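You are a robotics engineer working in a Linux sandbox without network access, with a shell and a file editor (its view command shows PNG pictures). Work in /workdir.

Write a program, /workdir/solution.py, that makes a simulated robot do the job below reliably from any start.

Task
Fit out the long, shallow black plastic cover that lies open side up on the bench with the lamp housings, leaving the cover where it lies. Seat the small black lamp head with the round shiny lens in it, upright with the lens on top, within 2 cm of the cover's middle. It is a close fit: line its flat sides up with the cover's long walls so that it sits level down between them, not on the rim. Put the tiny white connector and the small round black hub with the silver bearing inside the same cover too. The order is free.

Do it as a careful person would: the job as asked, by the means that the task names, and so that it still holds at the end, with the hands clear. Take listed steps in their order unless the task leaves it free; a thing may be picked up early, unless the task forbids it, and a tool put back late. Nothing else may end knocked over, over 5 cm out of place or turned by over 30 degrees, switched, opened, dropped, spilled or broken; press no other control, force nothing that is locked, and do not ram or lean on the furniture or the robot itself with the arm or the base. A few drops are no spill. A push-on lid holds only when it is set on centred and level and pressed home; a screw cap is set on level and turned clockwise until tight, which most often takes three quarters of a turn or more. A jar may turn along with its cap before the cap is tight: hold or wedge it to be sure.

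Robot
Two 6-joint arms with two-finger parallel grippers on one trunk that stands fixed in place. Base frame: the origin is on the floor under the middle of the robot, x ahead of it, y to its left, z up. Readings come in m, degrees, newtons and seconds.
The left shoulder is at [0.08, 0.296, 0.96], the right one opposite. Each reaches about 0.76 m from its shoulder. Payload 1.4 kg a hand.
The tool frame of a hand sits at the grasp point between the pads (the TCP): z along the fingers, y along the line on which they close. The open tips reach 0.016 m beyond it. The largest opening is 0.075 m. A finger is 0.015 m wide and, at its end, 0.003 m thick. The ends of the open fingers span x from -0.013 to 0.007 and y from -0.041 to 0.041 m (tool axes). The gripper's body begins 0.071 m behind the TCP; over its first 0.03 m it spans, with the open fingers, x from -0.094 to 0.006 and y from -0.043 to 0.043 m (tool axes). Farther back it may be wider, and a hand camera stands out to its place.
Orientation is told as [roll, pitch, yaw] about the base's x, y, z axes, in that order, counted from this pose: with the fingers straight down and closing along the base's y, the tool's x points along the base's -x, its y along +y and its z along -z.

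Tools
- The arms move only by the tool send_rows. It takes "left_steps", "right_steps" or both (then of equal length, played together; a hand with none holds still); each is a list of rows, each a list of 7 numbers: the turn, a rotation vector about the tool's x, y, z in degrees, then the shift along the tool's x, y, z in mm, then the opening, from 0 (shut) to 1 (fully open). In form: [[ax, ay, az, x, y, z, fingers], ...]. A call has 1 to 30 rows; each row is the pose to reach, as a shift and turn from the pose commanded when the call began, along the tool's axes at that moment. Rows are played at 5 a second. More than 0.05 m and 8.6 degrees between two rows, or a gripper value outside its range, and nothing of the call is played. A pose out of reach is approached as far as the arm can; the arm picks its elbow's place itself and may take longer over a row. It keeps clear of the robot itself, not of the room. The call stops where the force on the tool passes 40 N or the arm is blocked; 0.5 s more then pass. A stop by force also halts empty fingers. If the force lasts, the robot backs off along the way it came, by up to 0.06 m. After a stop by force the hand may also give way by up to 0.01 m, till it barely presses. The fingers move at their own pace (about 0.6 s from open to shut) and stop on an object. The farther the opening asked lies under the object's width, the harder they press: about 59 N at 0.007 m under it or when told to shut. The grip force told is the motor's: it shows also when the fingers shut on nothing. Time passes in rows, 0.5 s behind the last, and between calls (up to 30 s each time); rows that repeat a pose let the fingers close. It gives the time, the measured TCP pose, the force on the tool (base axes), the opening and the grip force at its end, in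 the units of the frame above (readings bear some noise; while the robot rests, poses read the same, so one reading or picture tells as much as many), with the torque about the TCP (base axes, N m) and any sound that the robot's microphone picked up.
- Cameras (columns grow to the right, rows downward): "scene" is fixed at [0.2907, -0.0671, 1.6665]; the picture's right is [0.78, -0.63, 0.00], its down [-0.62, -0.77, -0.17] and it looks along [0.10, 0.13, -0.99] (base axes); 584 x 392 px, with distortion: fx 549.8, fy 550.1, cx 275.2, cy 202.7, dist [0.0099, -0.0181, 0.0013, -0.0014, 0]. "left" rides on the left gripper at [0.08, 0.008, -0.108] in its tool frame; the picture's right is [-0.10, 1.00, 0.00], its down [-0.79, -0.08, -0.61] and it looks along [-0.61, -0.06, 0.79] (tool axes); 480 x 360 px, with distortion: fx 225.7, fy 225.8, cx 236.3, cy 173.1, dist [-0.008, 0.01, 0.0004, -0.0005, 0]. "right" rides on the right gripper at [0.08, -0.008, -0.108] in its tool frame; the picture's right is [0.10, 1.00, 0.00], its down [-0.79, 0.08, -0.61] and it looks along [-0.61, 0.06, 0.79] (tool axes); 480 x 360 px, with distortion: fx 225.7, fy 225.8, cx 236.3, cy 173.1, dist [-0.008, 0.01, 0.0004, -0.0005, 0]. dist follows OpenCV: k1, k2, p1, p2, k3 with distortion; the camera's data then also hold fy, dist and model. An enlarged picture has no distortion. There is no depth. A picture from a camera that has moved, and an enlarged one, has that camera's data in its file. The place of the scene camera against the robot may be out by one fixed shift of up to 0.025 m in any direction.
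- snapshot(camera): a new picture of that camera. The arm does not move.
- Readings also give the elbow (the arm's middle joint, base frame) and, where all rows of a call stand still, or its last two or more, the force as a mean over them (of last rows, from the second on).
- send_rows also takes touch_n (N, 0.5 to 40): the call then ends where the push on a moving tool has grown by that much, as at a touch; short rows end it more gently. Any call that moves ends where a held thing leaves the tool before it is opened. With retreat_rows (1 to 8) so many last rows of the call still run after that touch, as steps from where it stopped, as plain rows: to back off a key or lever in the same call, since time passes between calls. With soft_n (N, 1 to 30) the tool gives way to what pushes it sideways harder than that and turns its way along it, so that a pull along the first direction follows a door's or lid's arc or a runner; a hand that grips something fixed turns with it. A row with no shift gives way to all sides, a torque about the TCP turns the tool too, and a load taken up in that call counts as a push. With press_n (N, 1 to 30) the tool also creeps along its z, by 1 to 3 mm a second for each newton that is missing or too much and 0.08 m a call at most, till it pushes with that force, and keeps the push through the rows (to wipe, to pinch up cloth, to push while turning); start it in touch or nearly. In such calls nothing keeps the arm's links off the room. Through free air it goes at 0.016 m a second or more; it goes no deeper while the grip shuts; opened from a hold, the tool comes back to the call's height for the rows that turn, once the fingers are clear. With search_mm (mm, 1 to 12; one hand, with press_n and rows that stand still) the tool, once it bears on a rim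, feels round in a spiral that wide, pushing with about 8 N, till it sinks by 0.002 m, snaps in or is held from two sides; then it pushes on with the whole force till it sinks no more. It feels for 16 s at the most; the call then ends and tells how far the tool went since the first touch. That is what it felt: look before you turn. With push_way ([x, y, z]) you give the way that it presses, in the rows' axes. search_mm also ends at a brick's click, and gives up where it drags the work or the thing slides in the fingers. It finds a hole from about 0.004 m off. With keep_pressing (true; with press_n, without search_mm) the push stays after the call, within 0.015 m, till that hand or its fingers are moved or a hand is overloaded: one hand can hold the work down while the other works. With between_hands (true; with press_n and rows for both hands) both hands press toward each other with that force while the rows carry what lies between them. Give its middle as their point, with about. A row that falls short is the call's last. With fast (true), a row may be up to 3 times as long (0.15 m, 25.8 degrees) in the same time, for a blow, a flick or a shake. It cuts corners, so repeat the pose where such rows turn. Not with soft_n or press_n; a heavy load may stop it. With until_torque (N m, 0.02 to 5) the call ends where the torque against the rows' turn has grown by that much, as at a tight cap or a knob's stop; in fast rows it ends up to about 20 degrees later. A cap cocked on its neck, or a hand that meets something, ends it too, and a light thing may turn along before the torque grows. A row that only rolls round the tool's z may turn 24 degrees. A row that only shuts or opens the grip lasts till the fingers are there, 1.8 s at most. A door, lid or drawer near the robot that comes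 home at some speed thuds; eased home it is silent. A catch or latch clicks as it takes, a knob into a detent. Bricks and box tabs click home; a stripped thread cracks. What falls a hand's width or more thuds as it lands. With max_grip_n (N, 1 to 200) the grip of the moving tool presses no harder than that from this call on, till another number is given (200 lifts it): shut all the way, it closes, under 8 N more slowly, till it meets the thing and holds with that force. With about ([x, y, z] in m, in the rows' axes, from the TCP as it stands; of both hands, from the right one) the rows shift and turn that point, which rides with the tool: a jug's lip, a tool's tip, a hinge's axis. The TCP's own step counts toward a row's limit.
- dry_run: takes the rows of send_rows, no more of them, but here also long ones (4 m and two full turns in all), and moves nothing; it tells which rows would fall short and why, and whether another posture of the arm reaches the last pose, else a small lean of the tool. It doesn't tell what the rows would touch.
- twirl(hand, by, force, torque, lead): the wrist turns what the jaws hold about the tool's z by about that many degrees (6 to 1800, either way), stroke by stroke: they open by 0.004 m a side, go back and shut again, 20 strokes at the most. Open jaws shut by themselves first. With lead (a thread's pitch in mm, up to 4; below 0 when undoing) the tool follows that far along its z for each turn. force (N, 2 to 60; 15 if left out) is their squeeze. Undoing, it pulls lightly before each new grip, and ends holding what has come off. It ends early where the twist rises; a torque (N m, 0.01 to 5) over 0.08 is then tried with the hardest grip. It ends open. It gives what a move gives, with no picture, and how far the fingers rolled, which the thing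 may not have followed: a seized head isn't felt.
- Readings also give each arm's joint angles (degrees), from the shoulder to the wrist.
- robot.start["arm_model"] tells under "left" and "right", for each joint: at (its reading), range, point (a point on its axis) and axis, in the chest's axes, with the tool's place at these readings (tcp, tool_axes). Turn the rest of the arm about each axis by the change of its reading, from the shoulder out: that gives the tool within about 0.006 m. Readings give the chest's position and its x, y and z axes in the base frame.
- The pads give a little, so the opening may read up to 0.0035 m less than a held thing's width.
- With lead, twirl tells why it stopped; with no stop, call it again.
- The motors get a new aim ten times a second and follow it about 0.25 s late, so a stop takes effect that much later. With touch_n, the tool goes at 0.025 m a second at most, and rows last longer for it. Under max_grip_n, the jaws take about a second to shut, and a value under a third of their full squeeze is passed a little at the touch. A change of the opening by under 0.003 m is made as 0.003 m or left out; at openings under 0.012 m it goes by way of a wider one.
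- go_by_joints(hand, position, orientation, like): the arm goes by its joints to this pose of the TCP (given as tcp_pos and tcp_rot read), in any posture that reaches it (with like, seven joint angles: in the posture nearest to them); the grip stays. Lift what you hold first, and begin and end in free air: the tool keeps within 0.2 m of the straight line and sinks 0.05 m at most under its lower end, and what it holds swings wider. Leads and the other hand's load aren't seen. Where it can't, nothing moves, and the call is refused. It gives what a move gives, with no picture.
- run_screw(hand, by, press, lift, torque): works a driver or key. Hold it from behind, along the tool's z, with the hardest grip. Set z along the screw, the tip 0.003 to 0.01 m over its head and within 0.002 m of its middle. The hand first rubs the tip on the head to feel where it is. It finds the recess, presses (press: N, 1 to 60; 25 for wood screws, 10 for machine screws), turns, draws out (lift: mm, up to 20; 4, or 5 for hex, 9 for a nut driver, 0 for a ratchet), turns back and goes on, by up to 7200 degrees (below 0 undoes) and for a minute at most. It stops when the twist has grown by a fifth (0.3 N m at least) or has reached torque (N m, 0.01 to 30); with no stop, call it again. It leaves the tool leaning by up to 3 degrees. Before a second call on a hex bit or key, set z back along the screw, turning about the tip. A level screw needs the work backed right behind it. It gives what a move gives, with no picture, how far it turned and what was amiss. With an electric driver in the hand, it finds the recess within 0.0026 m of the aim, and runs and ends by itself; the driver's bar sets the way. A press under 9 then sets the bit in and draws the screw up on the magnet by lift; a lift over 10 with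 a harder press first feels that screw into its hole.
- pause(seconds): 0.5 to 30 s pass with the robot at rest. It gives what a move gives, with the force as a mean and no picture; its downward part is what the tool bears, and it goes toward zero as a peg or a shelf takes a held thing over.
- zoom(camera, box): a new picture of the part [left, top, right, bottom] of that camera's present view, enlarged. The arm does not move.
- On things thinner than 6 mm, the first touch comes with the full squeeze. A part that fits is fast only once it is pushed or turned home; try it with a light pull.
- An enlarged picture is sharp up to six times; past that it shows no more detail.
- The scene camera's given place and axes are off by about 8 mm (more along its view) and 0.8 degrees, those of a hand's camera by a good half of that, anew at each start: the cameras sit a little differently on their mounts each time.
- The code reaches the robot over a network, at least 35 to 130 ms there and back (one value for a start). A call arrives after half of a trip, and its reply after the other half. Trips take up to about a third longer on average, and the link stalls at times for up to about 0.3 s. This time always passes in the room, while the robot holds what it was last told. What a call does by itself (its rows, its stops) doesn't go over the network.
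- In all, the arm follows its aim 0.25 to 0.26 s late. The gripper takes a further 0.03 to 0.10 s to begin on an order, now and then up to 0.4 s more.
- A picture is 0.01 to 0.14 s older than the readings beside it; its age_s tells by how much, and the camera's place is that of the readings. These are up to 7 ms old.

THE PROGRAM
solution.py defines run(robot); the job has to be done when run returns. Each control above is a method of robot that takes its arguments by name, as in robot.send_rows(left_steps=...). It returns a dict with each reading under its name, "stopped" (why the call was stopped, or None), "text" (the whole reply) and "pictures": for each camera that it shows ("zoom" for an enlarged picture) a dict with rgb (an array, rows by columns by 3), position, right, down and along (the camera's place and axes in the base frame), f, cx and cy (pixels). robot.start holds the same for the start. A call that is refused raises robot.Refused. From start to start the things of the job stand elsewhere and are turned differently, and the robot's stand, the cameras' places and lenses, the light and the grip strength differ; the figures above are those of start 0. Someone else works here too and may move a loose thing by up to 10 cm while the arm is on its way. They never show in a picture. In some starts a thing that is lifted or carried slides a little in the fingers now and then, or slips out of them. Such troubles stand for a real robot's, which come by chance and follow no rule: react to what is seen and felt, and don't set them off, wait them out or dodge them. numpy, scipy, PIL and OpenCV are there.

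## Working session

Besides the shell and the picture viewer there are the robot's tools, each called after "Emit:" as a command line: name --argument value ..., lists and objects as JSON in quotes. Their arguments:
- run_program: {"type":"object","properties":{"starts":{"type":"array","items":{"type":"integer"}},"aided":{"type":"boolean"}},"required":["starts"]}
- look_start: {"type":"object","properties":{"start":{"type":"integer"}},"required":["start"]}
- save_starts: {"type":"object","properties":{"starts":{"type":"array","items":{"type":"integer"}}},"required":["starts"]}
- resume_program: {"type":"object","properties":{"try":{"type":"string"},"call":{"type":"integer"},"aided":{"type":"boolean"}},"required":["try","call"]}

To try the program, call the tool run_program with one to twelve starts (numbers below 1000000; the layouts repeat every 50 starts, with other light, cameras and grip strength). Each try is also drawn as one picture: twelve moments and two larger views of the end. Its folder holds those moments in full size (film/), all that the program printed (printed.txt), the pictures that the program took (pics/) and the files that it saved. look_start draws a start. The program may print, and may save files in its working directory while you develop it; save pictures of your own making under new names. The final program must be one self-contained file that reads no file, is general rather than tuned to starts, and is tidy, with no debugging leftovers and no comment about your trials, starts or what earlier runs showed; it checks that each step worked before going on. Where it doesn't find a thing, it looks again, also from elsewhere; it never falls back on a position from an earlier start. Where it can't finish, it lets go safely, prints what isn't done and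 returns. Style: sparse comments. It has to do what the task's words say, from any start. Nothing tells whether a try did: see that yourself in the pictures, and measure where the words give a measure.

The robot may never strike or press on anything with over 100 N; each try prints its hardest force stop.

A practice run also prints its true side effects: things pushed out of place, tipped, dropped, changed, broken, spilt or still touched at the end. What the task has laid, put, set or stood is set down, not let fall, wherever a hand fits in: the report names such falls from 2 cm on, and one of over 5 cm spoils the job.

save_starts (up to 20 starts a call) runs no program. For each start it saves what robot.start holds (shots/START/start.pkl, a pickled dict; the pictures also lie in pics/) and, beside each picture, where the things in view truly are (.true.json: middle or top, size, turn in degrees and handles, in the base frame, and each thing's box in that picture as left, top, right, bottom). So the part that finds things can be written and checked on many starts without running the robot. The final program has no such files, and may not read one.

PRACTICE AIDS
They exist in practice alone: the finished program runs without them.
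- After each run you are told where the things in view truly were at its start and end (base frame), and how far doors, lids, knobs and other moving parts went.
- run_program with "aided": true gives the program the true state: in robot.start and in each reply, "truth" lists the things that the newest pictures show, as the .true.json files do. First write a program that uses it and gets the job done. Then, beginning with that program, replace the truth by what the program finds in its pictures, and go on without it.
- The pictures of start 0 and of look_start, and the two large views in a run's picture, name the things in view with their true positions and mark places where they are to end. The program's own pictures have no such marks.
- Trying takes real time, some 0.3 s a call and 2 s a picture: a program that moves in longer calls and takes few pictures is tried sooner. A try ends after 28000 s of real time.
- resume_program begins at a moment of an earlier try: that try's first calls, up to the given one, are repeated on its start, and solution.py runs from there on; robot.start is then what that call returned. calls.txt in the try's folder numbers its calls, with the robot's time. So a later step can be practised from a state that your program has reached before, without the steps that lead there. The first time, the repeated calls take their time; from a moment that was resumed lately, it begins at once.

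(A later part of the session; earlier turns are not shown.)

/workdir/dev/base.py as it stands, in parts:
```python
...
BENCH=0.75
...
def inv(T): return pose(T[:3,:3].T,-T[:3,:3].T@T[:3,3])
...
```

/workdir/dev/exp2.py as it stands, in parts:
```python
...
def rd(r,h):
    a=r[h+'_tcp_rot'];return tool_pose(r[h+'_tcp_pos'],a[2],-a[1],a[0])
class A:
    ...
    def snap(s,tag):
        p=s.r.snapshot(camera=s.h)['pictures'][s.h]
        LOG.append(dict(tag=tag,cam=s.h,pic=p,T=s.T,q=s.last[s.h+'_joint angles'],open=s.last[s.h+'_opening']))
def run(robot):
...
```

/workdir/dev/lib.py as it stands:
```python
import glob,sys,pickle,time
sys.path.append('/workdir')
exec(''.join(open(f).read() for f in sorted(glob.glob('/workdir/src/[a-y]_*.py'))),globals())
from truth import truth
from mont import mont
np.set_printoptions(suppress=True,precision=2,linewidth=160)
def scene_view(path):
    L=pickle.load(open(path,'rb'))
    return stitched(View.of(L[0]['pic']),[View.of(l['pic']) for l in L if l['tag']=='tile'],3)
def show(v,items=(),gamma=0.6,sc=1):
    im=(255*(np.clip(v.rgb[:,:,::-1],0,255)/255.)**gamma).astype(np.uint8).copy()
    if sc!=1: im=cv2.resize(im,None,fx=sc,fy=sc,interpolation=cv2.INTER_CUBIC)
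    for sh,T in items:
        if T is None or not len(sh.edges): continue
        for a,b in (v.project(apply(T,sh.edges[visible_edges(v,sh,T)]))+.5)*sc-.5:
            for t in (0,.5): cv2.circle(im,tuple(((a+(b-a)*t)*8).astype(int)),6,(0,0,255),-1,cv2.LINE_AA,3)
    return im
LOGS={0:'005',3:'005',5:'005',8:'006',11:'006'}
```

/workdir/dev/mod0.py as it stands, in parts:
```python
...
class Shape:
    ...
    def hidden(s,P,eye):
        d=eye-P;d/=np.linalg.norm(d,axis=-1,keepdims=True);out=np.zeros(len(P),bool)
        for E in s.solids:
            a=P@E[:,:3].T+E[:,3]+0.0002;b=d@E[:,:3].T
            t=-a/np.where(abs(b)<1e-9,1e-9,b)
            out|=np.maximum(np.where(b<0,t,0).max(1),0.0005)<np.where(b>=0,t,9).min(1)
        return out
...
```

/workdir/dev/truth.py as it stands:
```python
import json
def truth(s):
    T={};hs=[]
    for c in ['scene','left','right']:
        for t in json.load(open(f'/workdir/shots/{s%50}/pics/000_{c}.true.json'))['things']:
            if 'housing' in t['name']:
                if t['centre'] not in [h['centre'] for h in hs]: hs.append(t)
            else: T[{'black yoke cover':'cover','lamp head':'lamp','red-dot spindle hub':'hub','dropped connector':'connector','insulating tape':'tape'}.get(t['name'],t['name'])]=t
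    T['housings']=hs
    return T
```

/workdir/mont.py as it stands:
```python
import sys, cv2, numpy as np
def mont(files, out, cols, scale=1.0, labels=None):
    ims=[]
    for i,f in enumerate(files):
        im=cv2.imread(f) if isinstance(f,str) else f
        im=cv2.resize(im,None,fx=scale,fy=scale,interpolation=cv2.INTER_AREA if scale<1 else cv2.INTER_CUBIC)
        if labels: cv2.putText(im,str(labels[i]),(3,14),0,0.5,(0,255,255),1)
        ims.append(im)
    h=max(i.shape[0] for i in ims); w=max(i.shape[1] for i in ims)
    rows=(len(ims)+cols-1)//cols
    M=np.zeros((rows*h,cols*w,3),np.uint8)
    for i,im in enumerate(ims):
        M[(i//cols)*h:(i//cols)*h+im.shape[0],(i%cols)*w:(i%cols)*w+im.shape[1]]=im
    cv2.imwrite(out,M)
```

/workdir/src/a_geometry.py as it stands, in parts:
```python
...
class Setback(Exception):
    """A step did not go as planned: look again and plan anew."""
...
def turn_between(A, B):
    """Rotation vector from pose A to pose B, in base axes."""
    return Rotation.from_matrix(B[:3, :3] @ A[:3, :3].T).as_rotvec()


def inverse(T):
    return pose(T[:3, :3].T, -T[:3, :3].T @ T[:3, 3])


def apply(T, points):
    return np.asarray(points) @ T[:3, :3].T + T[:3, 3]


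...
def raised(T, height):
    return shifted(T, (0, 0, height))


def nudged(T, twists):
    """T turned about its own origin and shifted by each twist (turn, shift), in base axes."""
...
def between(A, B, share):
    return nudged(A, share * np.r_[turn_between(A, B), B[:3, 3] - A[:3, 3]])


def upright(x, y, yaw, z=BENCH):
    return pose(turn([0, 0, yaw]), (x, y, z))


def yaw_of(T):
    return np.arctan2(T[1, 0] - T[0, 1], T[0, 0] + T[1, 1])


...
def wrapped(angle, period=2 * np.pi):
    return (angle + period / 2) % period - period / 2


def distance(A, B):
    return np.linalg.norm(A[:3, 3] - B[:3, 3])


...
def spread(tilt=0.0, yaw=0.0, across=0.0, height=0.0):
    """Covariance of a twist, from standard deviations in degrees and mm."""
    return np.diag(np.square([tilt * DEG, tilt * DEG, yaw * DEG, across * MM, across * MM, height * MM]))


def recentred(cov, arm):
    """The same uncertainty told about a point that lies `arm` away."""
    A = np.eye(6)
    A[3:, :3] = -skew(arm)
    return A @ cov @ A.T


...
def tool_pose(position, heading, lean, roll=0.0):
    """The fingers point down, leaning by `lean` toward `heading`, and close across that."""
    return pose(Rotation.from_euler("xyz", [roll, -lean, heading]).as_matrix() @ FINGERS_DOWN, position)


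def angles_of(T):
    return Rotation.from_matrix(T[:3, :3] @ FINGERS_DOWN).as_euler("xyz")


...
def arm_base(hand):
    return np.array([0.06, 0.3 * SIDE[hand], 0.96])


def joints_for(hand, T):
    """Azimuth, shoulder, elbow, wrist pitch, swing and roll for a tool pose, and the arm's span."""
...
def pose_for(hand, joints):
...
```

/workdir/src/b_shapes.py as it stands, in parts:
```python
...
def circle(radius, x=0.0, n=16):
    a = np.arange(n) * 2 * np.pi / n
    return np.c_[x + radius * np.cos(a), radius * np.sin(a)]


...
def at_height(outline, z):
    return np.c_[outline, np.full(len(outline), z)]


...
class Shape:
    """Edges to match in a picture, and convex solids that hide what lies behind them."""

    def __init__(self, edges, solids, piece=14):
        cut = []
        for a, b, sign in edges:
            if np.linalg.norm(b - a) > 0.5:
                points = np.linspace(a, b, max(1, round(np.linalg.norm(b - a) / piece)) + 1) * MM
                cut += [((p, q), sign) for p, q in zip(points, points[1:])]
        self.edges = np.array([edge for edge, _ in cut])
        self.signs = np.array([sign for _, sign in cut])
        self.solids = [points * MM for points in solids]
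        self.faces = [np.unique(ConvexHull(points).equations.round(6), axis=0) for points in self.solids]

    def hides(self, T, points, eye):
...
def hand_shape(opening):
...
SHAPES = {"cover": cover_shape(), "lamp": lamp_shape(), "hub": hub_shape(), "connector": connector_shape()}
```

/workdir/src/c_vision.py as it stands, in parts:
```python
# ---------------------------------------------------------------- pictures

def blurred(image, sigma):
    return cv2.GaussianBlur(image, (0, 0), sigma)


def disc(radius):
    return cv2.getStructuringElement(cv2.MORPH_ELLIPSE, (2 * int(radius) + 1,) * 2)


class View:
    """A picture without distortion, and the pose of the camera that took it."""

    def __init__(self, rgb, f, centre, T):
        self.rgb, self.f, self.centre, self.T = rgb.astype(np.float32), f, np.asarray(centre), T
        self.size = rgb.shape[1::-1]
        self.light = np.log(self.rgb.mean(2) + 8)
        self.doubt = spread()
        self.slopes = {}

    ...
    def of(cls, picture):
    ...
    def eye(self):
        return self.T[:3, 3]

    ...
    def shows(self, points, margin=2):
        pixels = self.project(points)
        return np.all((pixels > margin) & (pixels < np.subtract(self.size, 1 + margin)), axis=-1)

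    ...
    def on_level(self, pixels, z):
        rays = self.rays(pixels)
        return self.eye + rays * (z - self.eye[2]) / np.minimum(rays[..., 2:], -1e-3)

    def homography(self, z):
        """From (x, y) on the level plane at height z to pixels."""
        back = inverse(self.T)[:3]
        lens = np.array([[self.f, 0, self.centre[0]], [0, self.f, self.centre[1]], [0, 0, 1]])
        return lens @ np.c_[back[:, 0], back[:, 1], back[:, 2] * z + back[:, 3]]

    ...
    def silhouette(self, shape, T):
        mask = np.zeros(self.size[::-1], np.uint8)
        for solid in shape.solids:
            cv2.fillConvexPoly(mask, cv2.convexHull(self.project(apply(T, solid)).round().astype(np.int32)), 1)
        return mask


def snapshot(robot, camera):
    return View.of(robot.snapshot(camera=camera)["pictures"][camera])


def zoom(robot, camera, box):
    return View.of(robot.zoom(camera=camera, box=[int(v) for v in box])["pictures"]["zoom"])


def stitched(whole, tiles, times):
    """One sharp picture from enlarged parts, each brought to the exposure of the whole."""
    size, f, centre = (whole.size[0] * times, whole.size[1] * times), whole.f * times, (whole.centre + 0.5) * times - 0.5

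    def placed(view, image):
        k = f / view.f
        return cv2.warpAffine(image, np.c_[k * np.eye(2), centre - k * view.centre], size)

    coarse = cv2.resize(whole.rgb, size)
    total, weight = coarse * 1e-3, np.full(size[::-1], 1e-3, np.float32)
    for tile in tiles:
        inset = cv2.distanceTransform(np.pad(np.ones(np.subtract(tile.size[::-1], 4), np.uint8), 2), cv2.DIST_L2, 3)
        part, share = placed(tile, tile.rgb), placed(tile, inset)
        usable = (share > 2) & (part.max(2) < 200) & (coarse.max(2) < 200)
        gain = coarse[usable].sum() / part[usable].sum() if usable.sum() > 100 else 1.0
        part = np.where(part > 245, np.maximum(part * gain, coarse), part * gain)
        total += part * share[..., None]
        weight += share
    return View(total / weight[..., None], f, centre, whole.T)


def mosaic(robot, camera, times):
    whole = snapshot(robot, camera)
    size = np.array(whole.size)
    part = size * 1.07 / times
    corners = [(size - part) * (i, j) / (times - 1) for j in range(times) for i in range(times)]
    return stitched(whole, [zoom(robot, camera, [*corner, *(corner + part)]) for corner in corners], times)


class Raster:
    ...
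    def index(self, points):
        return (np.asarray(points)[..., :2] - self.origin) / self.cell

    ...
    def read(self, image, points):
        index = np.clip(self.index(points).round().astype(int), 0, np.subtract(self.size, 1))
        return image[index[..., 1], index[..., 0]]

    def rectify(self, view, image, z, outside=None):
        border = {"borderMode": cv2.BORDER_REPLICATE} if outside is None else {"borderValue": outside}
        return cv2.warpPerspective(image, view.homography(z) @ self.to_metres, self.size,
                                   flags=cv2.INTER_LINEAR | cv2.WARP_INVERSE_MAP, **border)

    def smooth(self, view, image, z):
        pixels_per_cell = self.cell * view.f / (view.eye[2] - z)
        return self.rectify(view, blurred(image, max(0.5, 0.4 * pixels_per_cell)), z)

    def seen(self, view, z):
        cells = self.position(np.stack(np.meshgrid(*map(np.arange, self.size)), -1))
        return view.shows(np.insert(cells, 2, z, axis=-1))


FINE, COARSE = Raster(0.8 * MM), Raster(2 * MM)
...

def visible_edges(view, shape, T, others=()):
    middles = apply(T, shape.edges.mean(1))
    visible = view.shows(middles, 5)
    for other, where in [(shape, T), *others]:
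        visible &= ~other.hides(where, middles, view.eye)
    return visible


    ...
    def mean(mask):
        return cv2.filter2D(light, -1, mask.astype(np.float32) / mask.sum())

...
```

View /workdir/v/m1.png

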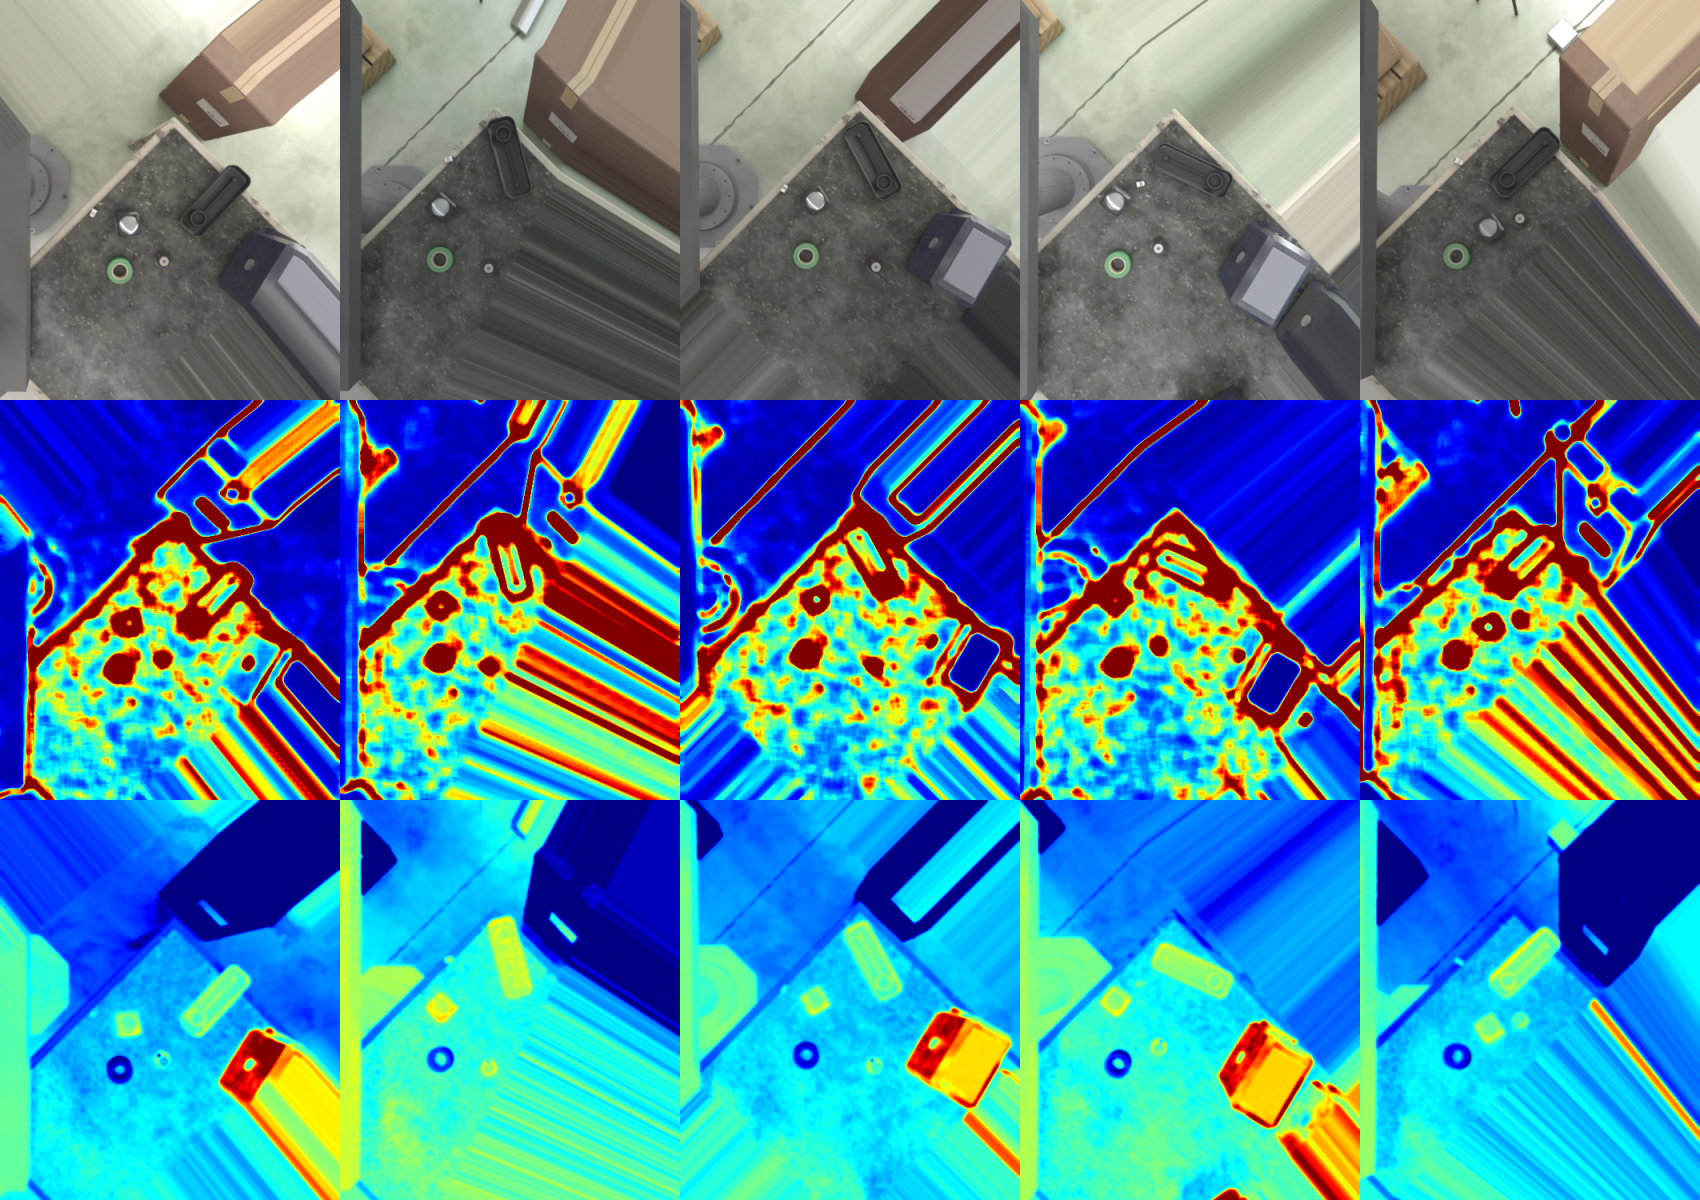

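```bash
cd /workdir/src; python - <<'E'
s=open('c_vision.py').read()
i=s.index("def stitched(");j=s.index("def mosaic(")
s=s[:i]+'''def stitched(whole, tiles, times):
    """One sharp picture from enlarged parts, each brought to the exposure of the whole."""
    size, f, centre = np.multiply(whole.size, times), whole.f * times, (whole.centre + 0.5) * times - 0.5
    coarse = cv2.resize(whole.rgb, size)
    total, weight = coarse * 1e-3, np.full(size[::-1], 1e-3, np.float32)
    for tile in tiles:
        scale = f / tile.f
        corner = centre - scale * tile.centre
        low = np.maximum(corner, 0).astype(int)
        high = np.minimum(corner + scale * np.array(tile.size), size).astype(int)
        region = np.s_[low[1]:high[1], low[0]:high[0]]
        inset = cv2.distanceTransform(np.pad(np.ones(np.subtract(tile.size[::-1], 4), np.uint8), 2), cv2.DIST_L2, 3)
        part, share = (cv2.warpAffine(image, np.c_[scale * np.eye(2), corner - low], high - low)
                       for image in (tile.rgb, inset))
        usable = (share > 2) & (part[..., 1] < 200) & (coarse[region][..., 1] < 200)
        gain = (coarse[region][..., 1][usable].sum() + 1) / (part[..., 1][usable].sum() + 1)
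        total[region] += np.where(part > 245, np.maximum(part * gain, coarse[region]), part * gain) * share[..., None]
        weight[region] += share
    return View(total / weight[..., None], f, centre, whole.T)


'''+s[j:]
s=s.replace("self.light = np.log(self.rgb.mean(2) + 8)","self.light = np.log(self.rgb @ np.full(3, 1 / 3, np.float32) + 8)")
s=s.replace('''def snapshot(robot, camera):''','''def tints(rgb):
    """How much more blue than yellow, and more green than red, a colour is."""
    red, green, blue = cv2.split(np.log(rgb + 8))
    return blue - (red + green) / 2, green - red


def snapshot(robot, camera):''')
s=s.replace('''def stitched(''','''def close_up(robot, camera, view, shape, T, margin):
    """An enlarged picture of a thing that `view` shows, or the view itself if there is no gain."""
    pixels = view.project(apply(T, np.concatenate(shape.solids)))
    pad = margin * view.f / distance(view.T, T)
    ends = np.array([pixels.min(0) - pad, pixels.max(0) + pad]) / view.times
    size = np.array(view.size) / view.times
    half = np.maximum((ends[1] - ends[0]) / size, 1 / 6).max() * size / 2
    if half[0] > 0.48 * size[0]:
        return view
    middle = np.clip(ends.mean(0), half, size - half)
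    near = zoom(robot, camera, [*(middle - half), *(middle + half)])
    near.T, near.doubt = view.T, view.doubt
    return near


def stitched(''')
s=s.replace("def __init__(self, rgb, f, centre, T):","def __init__(self, rgb, f, centre, T, times=1):").replace("self.size = rgb.shape[1::-1]\n","self.size, self.times = rgb.shape[1::-1], times\n").replace("f, centre, whole.T)","f, centre, whole.T, times)")
s=s.replace('''        cells = self.position(np.stack(np.meshgrid(*map(np.arange, self.size)), -1))
        return view.shows(np.insert(cells, 2, z, axis=-1))
''','''        return self.project(view, np.ones(view.size[::-1], np.uint8), z)

    def project(self, view, mask, z):
        """The cells at height z that fall on a picture's mask."""
        u, v = np.arange(view.size[0]), np.arange(view.size[1])[:, None]
        right, down, along = view.T[2, :3]
        falling = (u - view.centre[0]) * right + (v - view.centre[1]) * down + view.f * along < -0.1 * view.f
        return self.rectify(view, (mask & falling).astype(np.uint8), z, outside=0) > 0

    def outline(self, T, outline):
        mask = np.zeros(self.size[::-1], np.uint8)
        corners = self.index(apply(T, at_height(outline, 0) * MM))
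        return cv2.fillConvexPoly(mask, corners.round().astype(np.int32), 1) > 0
''')
i=s.index("def visible_edges(")
s=s[:i]+'''def light_outline(view, shape, T):
    """The edges of a convex white thing as this view sees them: its silhouette."""
    corners = shape.solids[0]
    order = cv2.convexHull(view.project(apply(T, corners)).astype(np.float32), clockwise=True, returnPoints=False)
    points = corners[order.ravel()] / MM
    return Shape([(a, b, 1) for a, b in zip(points, np.roll(points, -1, 0))], [], piece=3)


def visible_edges(view, shape, T, others=()):
    middles = apply(T, shape.edges.mean(1))
    visible = view.shows(middles, 5)
    for other, where in [(shape, T), *others]:
        visible &= ~other.hides(where, middles, view.eye)
    return visible


def edge_scores(view, shape, visible, poses, blur):
    """For each pose, how clearly the picture shows the shape's edges there (up to 1)."""
    edges, signs = shape.edges[visible], shape.signs[visible]
    lengths = np.linalg.norm(edges[:, 1] - edges[:, 0], axis=1)
    local = (inverse(view.T) @ poses)[:, :3].astype(np.float32)
    x, y, z = (local @ np.insert(edges.reshape(-1, 3), 3, 1, axis=1).T.astype(np.float32)).transpose(1, 0, 2)
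    u, v = x / z * float(view.f) + float(view.centre[0]), y / z * float(view.f) + float(view.centre[1])
    run_u, run_v = u[:, 1::2] - u[:, ::2], v[:, 1::2] - v[:, ::2]
    slope = view.slope(blur * view.f / np.linalg.norm(poses[0, :3, 3] - view.eye))
    found = sum(cv2.remap(slope, u[:, ::2] + share * run_u, v[:, ::2] + share * run_v, cv2.INTER_LINEAR)
                for share in (0.1, 0.3, 0.5, 0.7, 0.9)) / 5
    across = (found[..., 0] * run_v - found[..., 1] * run_u) / (np.hypot(run_u, run_v) + 1e-6)
    contrast = np.where(signs == 0, np.abs(across), across * signs)
    return (contrast / (np.abs(contrast) + shape.contrast)) @ lengths / (lengths.sum() + 1e-9)


def search(score, T, cov, trust=150):
    """The likeliest pose near T and its score, by sampling that narrows down from the covariance."""
    random = np.random.default_rng(0)
    values, axes = np.linalg.eigh(cov)
    basis = (axes * np.sqrt(np.abs(values)))[:, values > 1e-10]
    best, scatter = np.zeros(basis.shape[1]), np.eye(basis.shape[1]) * 1.5
    for count, blur in [(300, 1.5), (150, 1.5), (150, 1.0), (100, 1.0), (80, 1.0), (80, 0.7)] + [(60, 0.7)] * 4:
        trials = np.r_[[best], random.multivariate_normal(best, scatter, count * len(best))]
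        scores = score(nudged(T, trials @ basis.T), blur * MM)
        order = np.argsort(0.5 * np.square(trials).sum(1) - trust * scores)
        best, elite = trials[order[0]], trials[order[:6 * len(best)]]
        scatter = (elite - best).T @ (elite - best) / len(elite) + 0.05 * scatter
    return nudged(T, basis @ best), scores[order[0]]


def fit(view, name, T, cov, others=()):
    """The thing's pose in the view, and its score; 0 where too little of it shows."""
    shape = light_outline(view, SHAPES[name], T) if name == "connector" else SHAPES[name]
    visible = visible_edges(view, shape, T, others)
    if visible.sum() < 10:
        return T, 0.0
    return search(lambda poses, blur: edge_scores(view, shape, visible, poses, blur), T, cov)


# ---------------------------------------------------------------- finding things

def peaks(image, count, radius):
    image = image.astype(np.float32)
    for _ in range(count):
        _, value, _, where = cv2.minMaxLoc(image)
        if value <= 0:
            return
        yield where
        cv2.circle(image, where, int(radius), 0, -1)


def mean_over(image, mask):
    return cv2.filter2D(image, -1, mask.astype(np.float32) / mask.sum())


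def light_discs(view, z, radius, area):
    """Places where a light disc of that radius lies in a dark ring."""
    x, y = np.mgrid[-16:17, -16:17] * COARSE.cell
    r, angle = np.hypot(x, y), np.arctan2(x, y)
    light = COARSE.smooth(view, view.light, z)
    sectors = [abs(wrapped(angle - k * np.pi / 2)) < np.pi / 4 for k in range(4)]
    steps = [mean_over(light, sector & (r < radius - MM) & (r > radius / 3))
             - mean_over(light, sector & (abs(r - radius - 4 * MM) < 2 * MM)) for sector in sectors]
    return [COARSE.position(p) for p in peaks((np.mean(steps, 0) + np.min(steps, 0)) * area, 3, 10)]


def best_oblongs(image, half_x, half_y, band, cell, steps, area):
    """Places and turns at which an oblong stands out most from a band on each of its sides."""
    reach = int(np.hypot(half_x + band, half_y + band) / cell)
    y, x = np.mgrid[-reach:reach + 1, -reach:reach + 1] * cell
    yaws, scores = np.arange(steps) * np.pi / steps, []
    for yaw in yaws:
        u, v = x * np.cos(yaw) + y * np.sin(yaw), y * np.cos(yaw) - x * np.sin(yaw)
        inside = (abs(u) < half_x) & (abs(v) < half_y)
        around = (abs(u) < half_x + band) & (abs(v) < half_y + band) & ~inside
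        sides = np.array([mean_over(image, around & half) for half in (u > half_x, u < -half_x, v > half_y, v < -half_y)])
        scores.append(mean_over(image, inside) - (sides.mean(0) + sides.max(0)) / 2)
    best = np.argmax(scores, 0)
    return [(COARSE.origin + np.array(p) * cell, yaws[best[p[1], p[0]]])
            for p in peaks(np.max(scores, 0) * area, 4, half_y / cell)]


def guesses(view, name, area):
    """Rough poses at which the thing may lie."""
    if name == "cover":
        blueness = tints(COARSE.smooth(view, view.rgb, BENCH + 15 * MM))[0]
        blueness = np.clip(blueness - np.median(blueness[area]), 0, 0.1)
        found = best_oblongs(blurred(blueness, 1)[::2, ::2], 99 * MM, 35 * MM, 12 * MM, 2 * COARSE.cell, 48, area[::2, ::2])
        return [upright(*xy, yaw + flip) for xy, yaw in found[:3] for flip in (0, np.pi)]
    if name == "connector":
        white = COARSE.smooth(view, np.log(view.rgb[..., 2] + 8), BENCH + 5 * MM)
        return [upright(*xy, yaw) for xy, yaw in best_oblongs(white, 8 * MM, 5.5 * MM, 5 * MM, COARSE.cell, 12, area)]
    if name == "hub":
        return [upright(*xy, 0) for xy in light_discs(view, BENCH + 29 * MM, 11 * MM, area)]
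    return [upright(*xy, yaw * DEG) for xy in light_discs(view, BENCH + 52 * MM, 20.6 * MM, area)
            for yaw in (0, 22.5, 45, 67.5)]


ROUGHLY = {"cover": spread(yaw=2, across=3), "lamp": spread(yaw=8, across=2),
           "hub": spread(across=2), "connector": spread(yaw=8, across=1.5)}
CONVINCING = {"cover": 0.5, "lamp": 0.5, "hub": 0.4, "connector": 0.3}


def best_fit(view, name, area, others=(), depth_doubt=0.0):
    found = []
    for T in guesses(view, name, area):
        ray = np.r_[0, 0, 0, T[:3, 3] - view.eye] * depth_doubt
        found.append(fit(view, name, T, ROUGHLY[name] + np.outer(ray, ray), others))
    return max(found, key=lambda item: item[1], default=(None, 0.0))


'''
s=s.replace("[], piece=3)","[], piece=3, contrast=0.15)")
open('c_vision.py','w').write(s)
s=open('b_shapes.py').read()
s=s.replace("solids, piece=14):\n        cut = []","solids, piece=14, contrast=0.04):\n        self.contrast = contrast\n        cut = []")
open('b_shapes.py','w').write(s)
E
cat > d_bench.py <<'E'
# ---------------------------------------------------------------- the bench

def grown(mask, radius):
    return cv2.dilate(mask.astype(np.uint8), disc(radius)) > 0


def shrunk(mask, radius):
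    return ~grown(~mask, radius)


def blobs(mask):
    """The connected parts of a mask, largest first."""
    count, labels, stats, _ = cv2.connectedComponentsWithStats(mask.astype(np.uint8), connectivity=4)
    return [labels == k + 1 for k in np.argsort(-stats[1:, cv2.CC_STAT_AREA])[:min(count - 1, 8)]]


def hull(mask):
    points = cv2.findNonZero(mask.astype(np.uint8))
    return cv2.fillConvexPoly(np.zeros(mask.shape, np.uint8), cv2.convexHull(points), 1) > 0


def gaps_to(mask):
    return cv2.distanceTransform((~mask).astype(np.uint8), cv2.DIST_L2, 5).clip(0, 500) * COARSE.cell


class Bench:
    """The mat as the scene camera shows it: its extent, its speckle and what stands on it."""

    def __init__(self, view):
        light = FINE.smooth(view, view.light, BENCH)
        self.speckle = light - blurred(light, 16)
        grain = cv2.resize(np.abs(blurred(light, 1.3) - blurred(light, 5)), COARSE.size, interpolation=cv2.INTER_AREA)
        grainy = cv2.medianBlur((grain > 0.012).astype(np.uint8), 13) > 0
        self.seen = shrunk(COARSE.seen(view, BENCH), 1)
        colour = blurred(COARSE.smooth(view, view.rgb, BENCH), 1.2)
        channels = [*tints(colour), np.log(colour.mean(2) + 8)]
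        dark = channels[2] < np.percentile(channels[2][self.seen & grainy], 60)
        blue, green, light = (c - np.median(c[self.seen & grainy & dark]) for c in channels)
        plain = (abs(blue) < 0.1) & (abs(green) < 0.07) & (light < 0.8) & self.seen
        mats = blobs(shrunk(plain & grainy, 5))
        if not mats:
            raise Setback("the bench's mat is not in view")
        self.mat = hull(grown(mats[0], 7) & plain)
        self.coloured = grown(shrunk(((abs(blue) > 0.2) | (abs(green) > 0.15)) & self.mat & self.seen, 2), 3)
        self.usable = self.mat & self.seen

    def leave_out(self, mask):
        self.usable = shrunk(self.mat & self.seen & ~self.coloured & ~mask, 1)

    def render(self, view):
        """The speckle as this view should show it, and where that is known."""
        big = np.array([[3, 0, 1], [0, 3, 1], [0, 0, 1]]) @ view.homography(BENCH)
        picture = cv2.warpPerspective(self.speckle, big @ FINE.to_metres, (3 * view.size[0], 3 * view.size[1]))
        known = cv2.warpPerspective(self.usable.astype(np.uint8), view.homography(BENCH) @ COARSE.to_metres, view.size)
        pixels = np.stack(np.meshgrid(*map(np.arange, view.size)), -1)
        steep = (pixels - view.centre) @ view.T[2, :2] / view.f + view.T[2, 2] < -0.2
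        return cv2.resize(picture, view.size, interpolation=cv2.INTER_AREA), (known > 0) & steep


def detail(image, mask):
    weight = mask.astype(np.float32)
    fine, broad = (blurred(image * weight, sigma) / (blurred(weight, sigma) + 1e-3) for sigma in (1.0, 5.0))
    return (fine - broad) * weight


def matched_patches(view, bench, hidden, reach, half=14):
    """Points of the mat, and the pixels at which the view shows them."""
    expected, known = bench.render(view)
    known &= ~hidden
    expected, picture = detail(expected, known), detail(view.light, known if reach < 12 else ~hidden)
    picture = np.pad(picture, reach)
    filled = cv2.blur(known.astype(np.float32), (2 * half + 1,) * 2)[half:-half:10, half:-half:10] > 0.7
    spots = np.argwhere(filled) * 10 + half
    here, there = [], []
    for y, x in spots[::1 + len(spots) // 200]:
        window = picture[y - half:y + half + 1 + 2 * reach, x - half:x + half + 1 + 2 * reach]
        match = cv2.matchTemplate(window, expected[y - half:y + half + 1, x - half:x + half + 1], cv2.TM_CCOEFF_NORMED)
        _, top, _, (i, j) = cv2.minMaxLoc(match)
        if top > 0.55 and 0 < min(i, j) and max(i, j) < 2 * reach:
            before, after = match[[j, j - 1], [i - 1, i]], match[[j, j + 1], [i + 1, i]]
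            here.append((x, y))
            there.append(np.array([x + i, y + j]) - reach + (before - after) / (2 * (before + after - 2 * top) - 1e-9))
    return view.on_level(np.reshape(here, (-1, 2)), BENCH), np.reshape(there, (-1, 2))


def locate(view, bench, hidden):
    """Corrects the view's pose and doubt by the mat's speckle. Tells whether that worked."""
    prior, doubt, twist = view.T, view.doubt, np.zeros(6)
    stiffness, random = np.linalg.inv(doubt), np.random.default_rng(0)
    unsure = np.sqrt(doubt[:3, :3].trace() + doubt[3:, 3:].trace() / 0.2**2) * view.f
    for reach in ((50, 16, 6, 4) if unsure > 16 else (26, 8, 4) if unsure > 6 else (11, 4)):
        points, pixels = matched_patches(view, bench, hidden, reach)
        if len(points) < 12:
            break
        noise = max(1.0, reach / 14)
        now = view.project(points)
        moved = [apply(inverse(T), points) for T in nudged(prior, twist + 1e-5 * np.eye(6))]
        slopes = np.stack([p[:, :2] / p[:, 2:] * view.f + view.centre - now for p in moved], -1) / 1e-5
        wanted = pixels - now + slopes @ twist

        def solve(chosen, noise=noise, slopes=slopes, wanted=wanted):
            J, r = slopes[chosen].reshape(-1, 6) / noise, wanted[chosen].ravel() / noise
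            cov = np.linalg.inv(J.T @ J + stiffness)
            x = cov @ J.T @ r
            return x, cov, np.linalg.norm(slopes @ x - wanted, axis=1) < 1.5 * noise

        agree = max((solve(random.choice(len(points), 4))[2] for _ in range(150 if reach > 6 else 20)), key=np.sum)
        for _ in range(3):
            twist, cov, agree = solve(agree)
        if agree.sum() < max(12, 0.25 * len(points)):
            break
        view.T = nudged(prior, twist)
    else:
        view.doubt = cov + spread(tilt=0.15, yaw=0.15, across=0.3, height=0.3)
        return True
    view.T = prior
    return False


class Housings:
    """Where the tall dark-blue lamp housings stand, or may stand unseen behind one."""

    def __init__(self):
        self.blue, self.clear = (np.zeros(COARSE.size[::-1], bool) for _ in range(2))

    @property
    def mask(self):
        return self.blue & ~self.clear

    def add(self, view, bench, hidden):
        size = np.array(view.size) // view.times
        blueness = blurred(tints(cv2.resize(view.rgb, size, interpolation=cv2.INTER_AREA))[0], 1.2)
        on_mat = COARSE.seen(view, BENCH) & bench.usable
        blueness -= np.median(COARSE.rectify(view, cv2.resize(blueness, view.size), BENCH)[on_mat]) if on_mat.any() else 0
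        free = ~cv2.resize(hidden.astype(np.uint8), size).astype(bool)
        shapes = np.zeros(size[::-1], bool)
        for blob in blobs(shrunk((blueness > 0.14) & free, 2)):
            if (blueness[blob] > 0.22).sum() > 100:
                shapes |= hull(grown(blob, 3))
        shapes = cv2.resize(shapes.astype(np.uint8), view.size) > 0
        self.blue |= COARSE.project(view, shapes, BENCH + 5 * MM)
        self.clear |= shrunk(COARSE.project(view, ~shapes & ~hidden, BENCH + 5 * MM), 2)


E
cat > e_arm.py <<'E'
# ---------------------------------------------------------------- the arms

BRISK, SLOW, GENTLE = 28 * MM, 14 * MM, 5 * MM


def steps_along(path, pace, angle=6 * DEG):
    for A, B in zip(path, path[1:]):
        count = int(max(distance(A, B) / pace, np.linalg.norm(turn_between(A, B)) / angle)) + 1
        yield from (between(A, B, k / count) for k in range(1, count + 1))


class Arm:
    """Moves one hand to poses in the bench's map, whatever its motors read."""

    def __init__(self, robot, hand):
        self.robot, self.hand = robot, hand
        self.take_reading(robot.start)
        self.command = self.read
        self.mount = inverse(self.read) @ View.of(robot.start["pictures"][hand]).T
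        self.twist, self.offset = np.eye(3), np.zeros(3)
        self.doubt = spread(tilt=3.5, yaw=3.5, across=14, height=12)
        # How far each joint's command must lead against friction, going down and going up.
        self.leads = np.outer([-1, 1], [0.2, 0.5, 0.5, 0.3, 0.2, 0.2]) * DEG
        self.jaws = 1.0
        self.load = self.grip = None

    def take_reading(self, reply):
        roll, pitch, yaw = np.radians(reply[self.hand + "_tcp_rot"])
        self.read = tool_pose(reply[self.hand + "_tcp_pos"], yaw, -pitch, roll)
        self.opening = reply[self.hand + "_opening"]

    @property
    def pose(self):
        return pose(self.read[:3, :3] @ self.twist, self.read[:3, 3] + self.offset)

    def as_read(self, T):
        return pose(T[:3, :3] @ self.twist.T, T[:3, 3] - self.offset)

    def joints(self, T):
        return joints_for(self.hand, T)[0]

    def strain(self, T):
        return strain(self.hand, self.as_read(T))

    def station(self, azimuth, heading=0.0, lean=25 * DEG):
        """A pose high above everything on the bench."""
        position = arm_base(self.hand) + [0.3 * np.cos(azimuth), 0.3 * np.sin(azimuth), 0.06]
        return tool_pose(position, azimuth + heading, lean)

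    def azimuth_of(self, T):
        x, y, _ = T[:3, 3] - arm_base(self.hand)
        return np.arctan2(y, x)

    def send(self, commands, **options):
        for first in range(0, len(commands), 30):
            batch = commands[first:first + 30]
            moves = [inverse(self.command) @ T for T in batch]
            rows = [[*Rotation.from_matrix(M[:3, :3]).as_rotvec(degrees=True).tolist(), *(M[:3, 3] / MM).tolist(),
                     float(self.jaws)] for M in moves]
            before = self.read
            reply = self.robot.send_rows(**{self.hand + "_steps": rows}, **options)
            self.take_reading(reply)
            way, angle = distance(before, self.read) / MM, np.linalg.norm(turn_between(before, self.read)) / DEG
            slip, drift = 0.2 + way / 200 + angle / 40, 1 + way / 30 + angle / 15
            self.doubt = self.doubt + spread(tilt=slip, yaw=slip, across=drift, height=0.7 * drift)
            self.command = self.read if reply["stopped"] else batch[-1]
            if reply["stopped"]:
                raise Setback(f"the {self.hand} arm stopped: {reply['stopped']}")

    def follow(self, path, pace=SLOW, free=True):
        """Runs through the poses. Moves in free air also teach the joints' friction."""
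        start = anchor = self.joints(self.read)
        lead, way, commands = self.joints(self.command) - start, np.zeros(6), [self.command]
        for T in steps_along([self.read] + [self.as_read(T) for T in path], pace):
            q = self.joints(T)
            moving = abs(q - anchor) > 0.06 * DEG
            way, anchor = np.where(moving, np.sign(q - anchor), way), np.where(moving, q, anchor)
            lead = np.where(moving, np.where(way > 0, self.leads[1], self.leads[0]), lead)
            commands.append(pose_for(self.hand, q + lead))
        self.send(list(steps_along(commands, 48 * MM, 8 * DEG)) + commands[-1:])
        if free:
            reached = self.joints(self.read)
            for j in np.flatnonzero(way):
                row = int(way[j] > 0)
                self.leads[row, j] += 0.6 * np.clip(q[j] - reached[j], -0.5 * DEG, 0.5 * DEG)

    def set_jaws(self, opening, **options):
        self.jaws = np.clip(opening / FULL_OPENING, 0, 1)
        self.send([self.command] * 5, **options)

    def swing_to(self, azimuth):
        here = self.azimuth_of(self.pose)
        count = int(abs(azimuth - here) / (15 * DEG)) + 2
        self.follow([self.station(a) for a in np.linspace(here, azimuth, count)], BRISK)

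    def park(self):
        """From a pose that is clear of the things, out of the scene camera's way."""
        aside = SIDE[self.hand] * 45 * DEG
        self.swing_to(aside)
        self.command = self.as_read(self.station(aside))
        reply = self.robot.go_by_joints(hand=self.hand, position=self.command[:3, 3].tolist(),
                                        orientation=np.degrees(angles_of(self.command)).tolist())
        self.take_reading(reply)

    def calibrate(self):
        """Finds how the camera sits on the hand from how it sees the fingers."""
        shots = []
        for opening in (0.0, FULL_OPENING / 2, FULL_OPENING):
            self.set_jaws(opening)
            view, shape = zoom(self.robot, self.hand, [125, 115, 355, 287]), hand_shape(self.opening)
            view.T = self.mount
            shots.append((view, shape, view.shows(shape.edges.mean(1), 5)))
        hand, score = search(lambda poses, blur: np.mean([edge_scores(*shot, poses, blur) for shot in shots], 0),
                             pose(), spread(tilt=0.2, yaw=0.2, across=4.5, height=4.5), trust=300)
        self.mount = inverse(hand) @ self.mount
        return score

    def in_the_way(self):
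        parts = [(hand_shape(self.opening), self.pose)]
        return parts + [(SHAPES[self.load], self.pose @ self.grip)] if self.load else parts

    def hidden_in(self, view, things=()):
        """The pixels of a hand picture that show the hand, its load or one of the things."""
        return grown(sum(view.silhouette(*part) for part in [*self.in_the_way(), *things]) > 0, 5)

    def look(self, bench, things):
        """A hand picture with its true pose; that pose also corrects the hand's own."""
        view = snapshot(self.robot, self.hand)
        view.T = self.pose @ self.mount
        arm = view.eye - self.pose[:3, 3]
        view.doubt = recentred(self.doubt, arm)
        if locate(view, bench, self.hidden_in(view, things)):
            self.correct(view.T @ inverse(self.mount))
            self.doubt = recentred(view.doubt, -arm)
        return view

    def correct(self, T):
        self.twist, self.offset = self.read[:3, :3].T @ T[:3, :3], T[:3, 3] - self.read[:3, 3]


E
cd ../dev; cat > t2.py <<'E'
from lib import *
ims=[]
starts=[int(a) for a in sys.argv[1:]] or list(LOGS)
for s in starts:
    t0=time.time();TR=truth(s)
    if s in LOGS: v=scene_view(f'../runs/{LOGS[s]}_start{s}/log.pkl')
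    else:
        w=View.of(pickle.load(open(f'../shots/{s}/start.pkl','rb'))['pictures']['scene']);v=stitched(w,[],3)
    t1=time.time();b=Bench(v);area=grown(b.mat,15)&b.seen;t2=time.time()
    C,sc=best_fit(v,'cover',area,[],0.02);t3=time.time()
    dz=BENCH-C[2,3];v.T=raised(v.T,dz);C=raised(C,dz)
    o='%d dz %.1f'%(s,dz*1000);F={'cover':(C,sc)};oth=[]
    for n in ('lamp','hub','connector'):
        F[n]=best_fit(v,n,area,oth);oth.append((SHAPES[n],F[n][0]))
        area=area&~grown(COARSE.project(v,v.silhouette(*oth[-1])>0,BENCH),2)
    for n,(T,x) in F.items():
        o+=' | %s %.2f %s %.1f'%(n[:3],x,np.round((T[:2,3]-TR[n]['centre'][:2])*1000,1),wrapped(yaw_of(T)-TR[n]['yaw']*DEG,dict(lamp=np.pi/2,cover=2*np.pi,hub=1e-9,connector=np.pi)[n])/DEG)
    print(o,'t %.1f %.1f %.1f %.1f'%(t1-t0,t2-t1,t3-t2,time.time()-t3))
    H=Housings();H.add(v,b,np.zeros(v.size[::-1],bool))
    im=(255*(np.clip(COARSE.smooth(v,v.rgb,BENCH)[:,:,::-1],0,255)/255)**.6).astype(np.uint8)*b.seen[...,None].astype(np.uint8)
    for m,c in ((b.mat,(0,255,0)),(b.coloured,(0,255,255)),(H.mask,(0,0,255))): cv2.drawContours(im,cv2.findContours(m.astype(np.uint8),cv2.RETR_LIST,1)[0],-1,c,1)
    ims.append(im[100:500])
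mont(ims,'../v/m1.png',5,0.8,starts)
E
python t2.py 0 3 5 8 11 2 4 6 12 24
```

```text
0 dz 1.4 | cov 0.76 [16.6 -8. ] 0.3 | lam 0.66 [15.1 -9.5] -0.2 | hub 0.69 [14.4 -9.6] -0.0 | con 0.68 [16.7 -8.8] 0.6 t 0.7 0.3 2.5 2.4
3 dz 10.4 | cov 0.78 [ 5.2 -0.1] 0.0 | lam 0.70 [ 3.7 -0.8] -0.4 | hub 0.56 [ 3.6 -1.5] 0.0 | con 0.29 [-16.  226.9] -75.6 t 0.5 0.4 2.3 2.2
5 dz 11.2 | cov 0.81 [ -4.7 -14.3] -0.3 | lam 0.67 [ -4.2 -11.4] -0.5 | hub 0.65 [ -3.6 -14. ] 0.0 | con 0.33 [ 273.8 -129.4] 13.2 t 0.4 0.3 2.3 2.4
8 dz 19.5 | cov 0.81 [0.7 6.7] 0.0 | lam 0.72 [0.4 5.7] 1.4 | hub 0.63 [0.1 4. ] 0.0 | con 0.69 [0.9 6.1] 0.9 t 0.3 0.3 2.6 2.4
11 dz 24.4 | cov 0.77 [-0.4 -5.2] 0.2 | lam 0.68 [-2.4 -6.8] 0.5 | hub 0.55 [-0.4 -3.8] -0.0 | con 0.38 [246.1 -73.5] 62.3 t 0.3 0.3 2.4 2.5
2 dz 24.8 | cov 0.67 [-0.3 -0.5] 0.1 | lam 0.62 [-0.1  0.1] -0.3 | hub 0.76 [ 0.6 -1.8] -0.0 | con 0.62 [0.  0.8] 3.7 t 0.1 0.3 2.0 1.9
4 dz 6.2 | cov 0.72 [11.1 -4.3] -0.7 | lam 0.61 [10.5 -1.5] 1.0 | hub 0.60 [10.9 -2.7] -0.0 | con 0.59 [10.6 -4.5] -8.6 t 0.1 0.2 1.9 2.0
6 dz 28.8 | cov 0.70 [-5.9  4.8] 0.0 | lam 0.63 [-6.3  6.6] 3.3 | hub 0.69 [-7.1  7.3] -0.0 | con 0.61 [-6.8  6.5] 1.0 t 0.1 0.2 2.0 2.2
12 dz 9.3 | cov 0.74 [-2.3 14.1] -0.2 | lam 0.53 [-2.1 11.8] -0.4 | hub 0.70 [-1.5 12. ] 0.0 | con 0.57 [-0.9 12.2] 5.0 t 0.1 0.3 2.4 2.7
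24 dz 12.9 | cov 0.69 [5.8 7.4] 0.4 | lam 0.61 [5.7 5.7] 0.9 | hub 0.63 [6.  4.2] 0.0 | con 0.59 [6.3 6.1] 2.6 t 0.1 0.3 2.8 2.7
```

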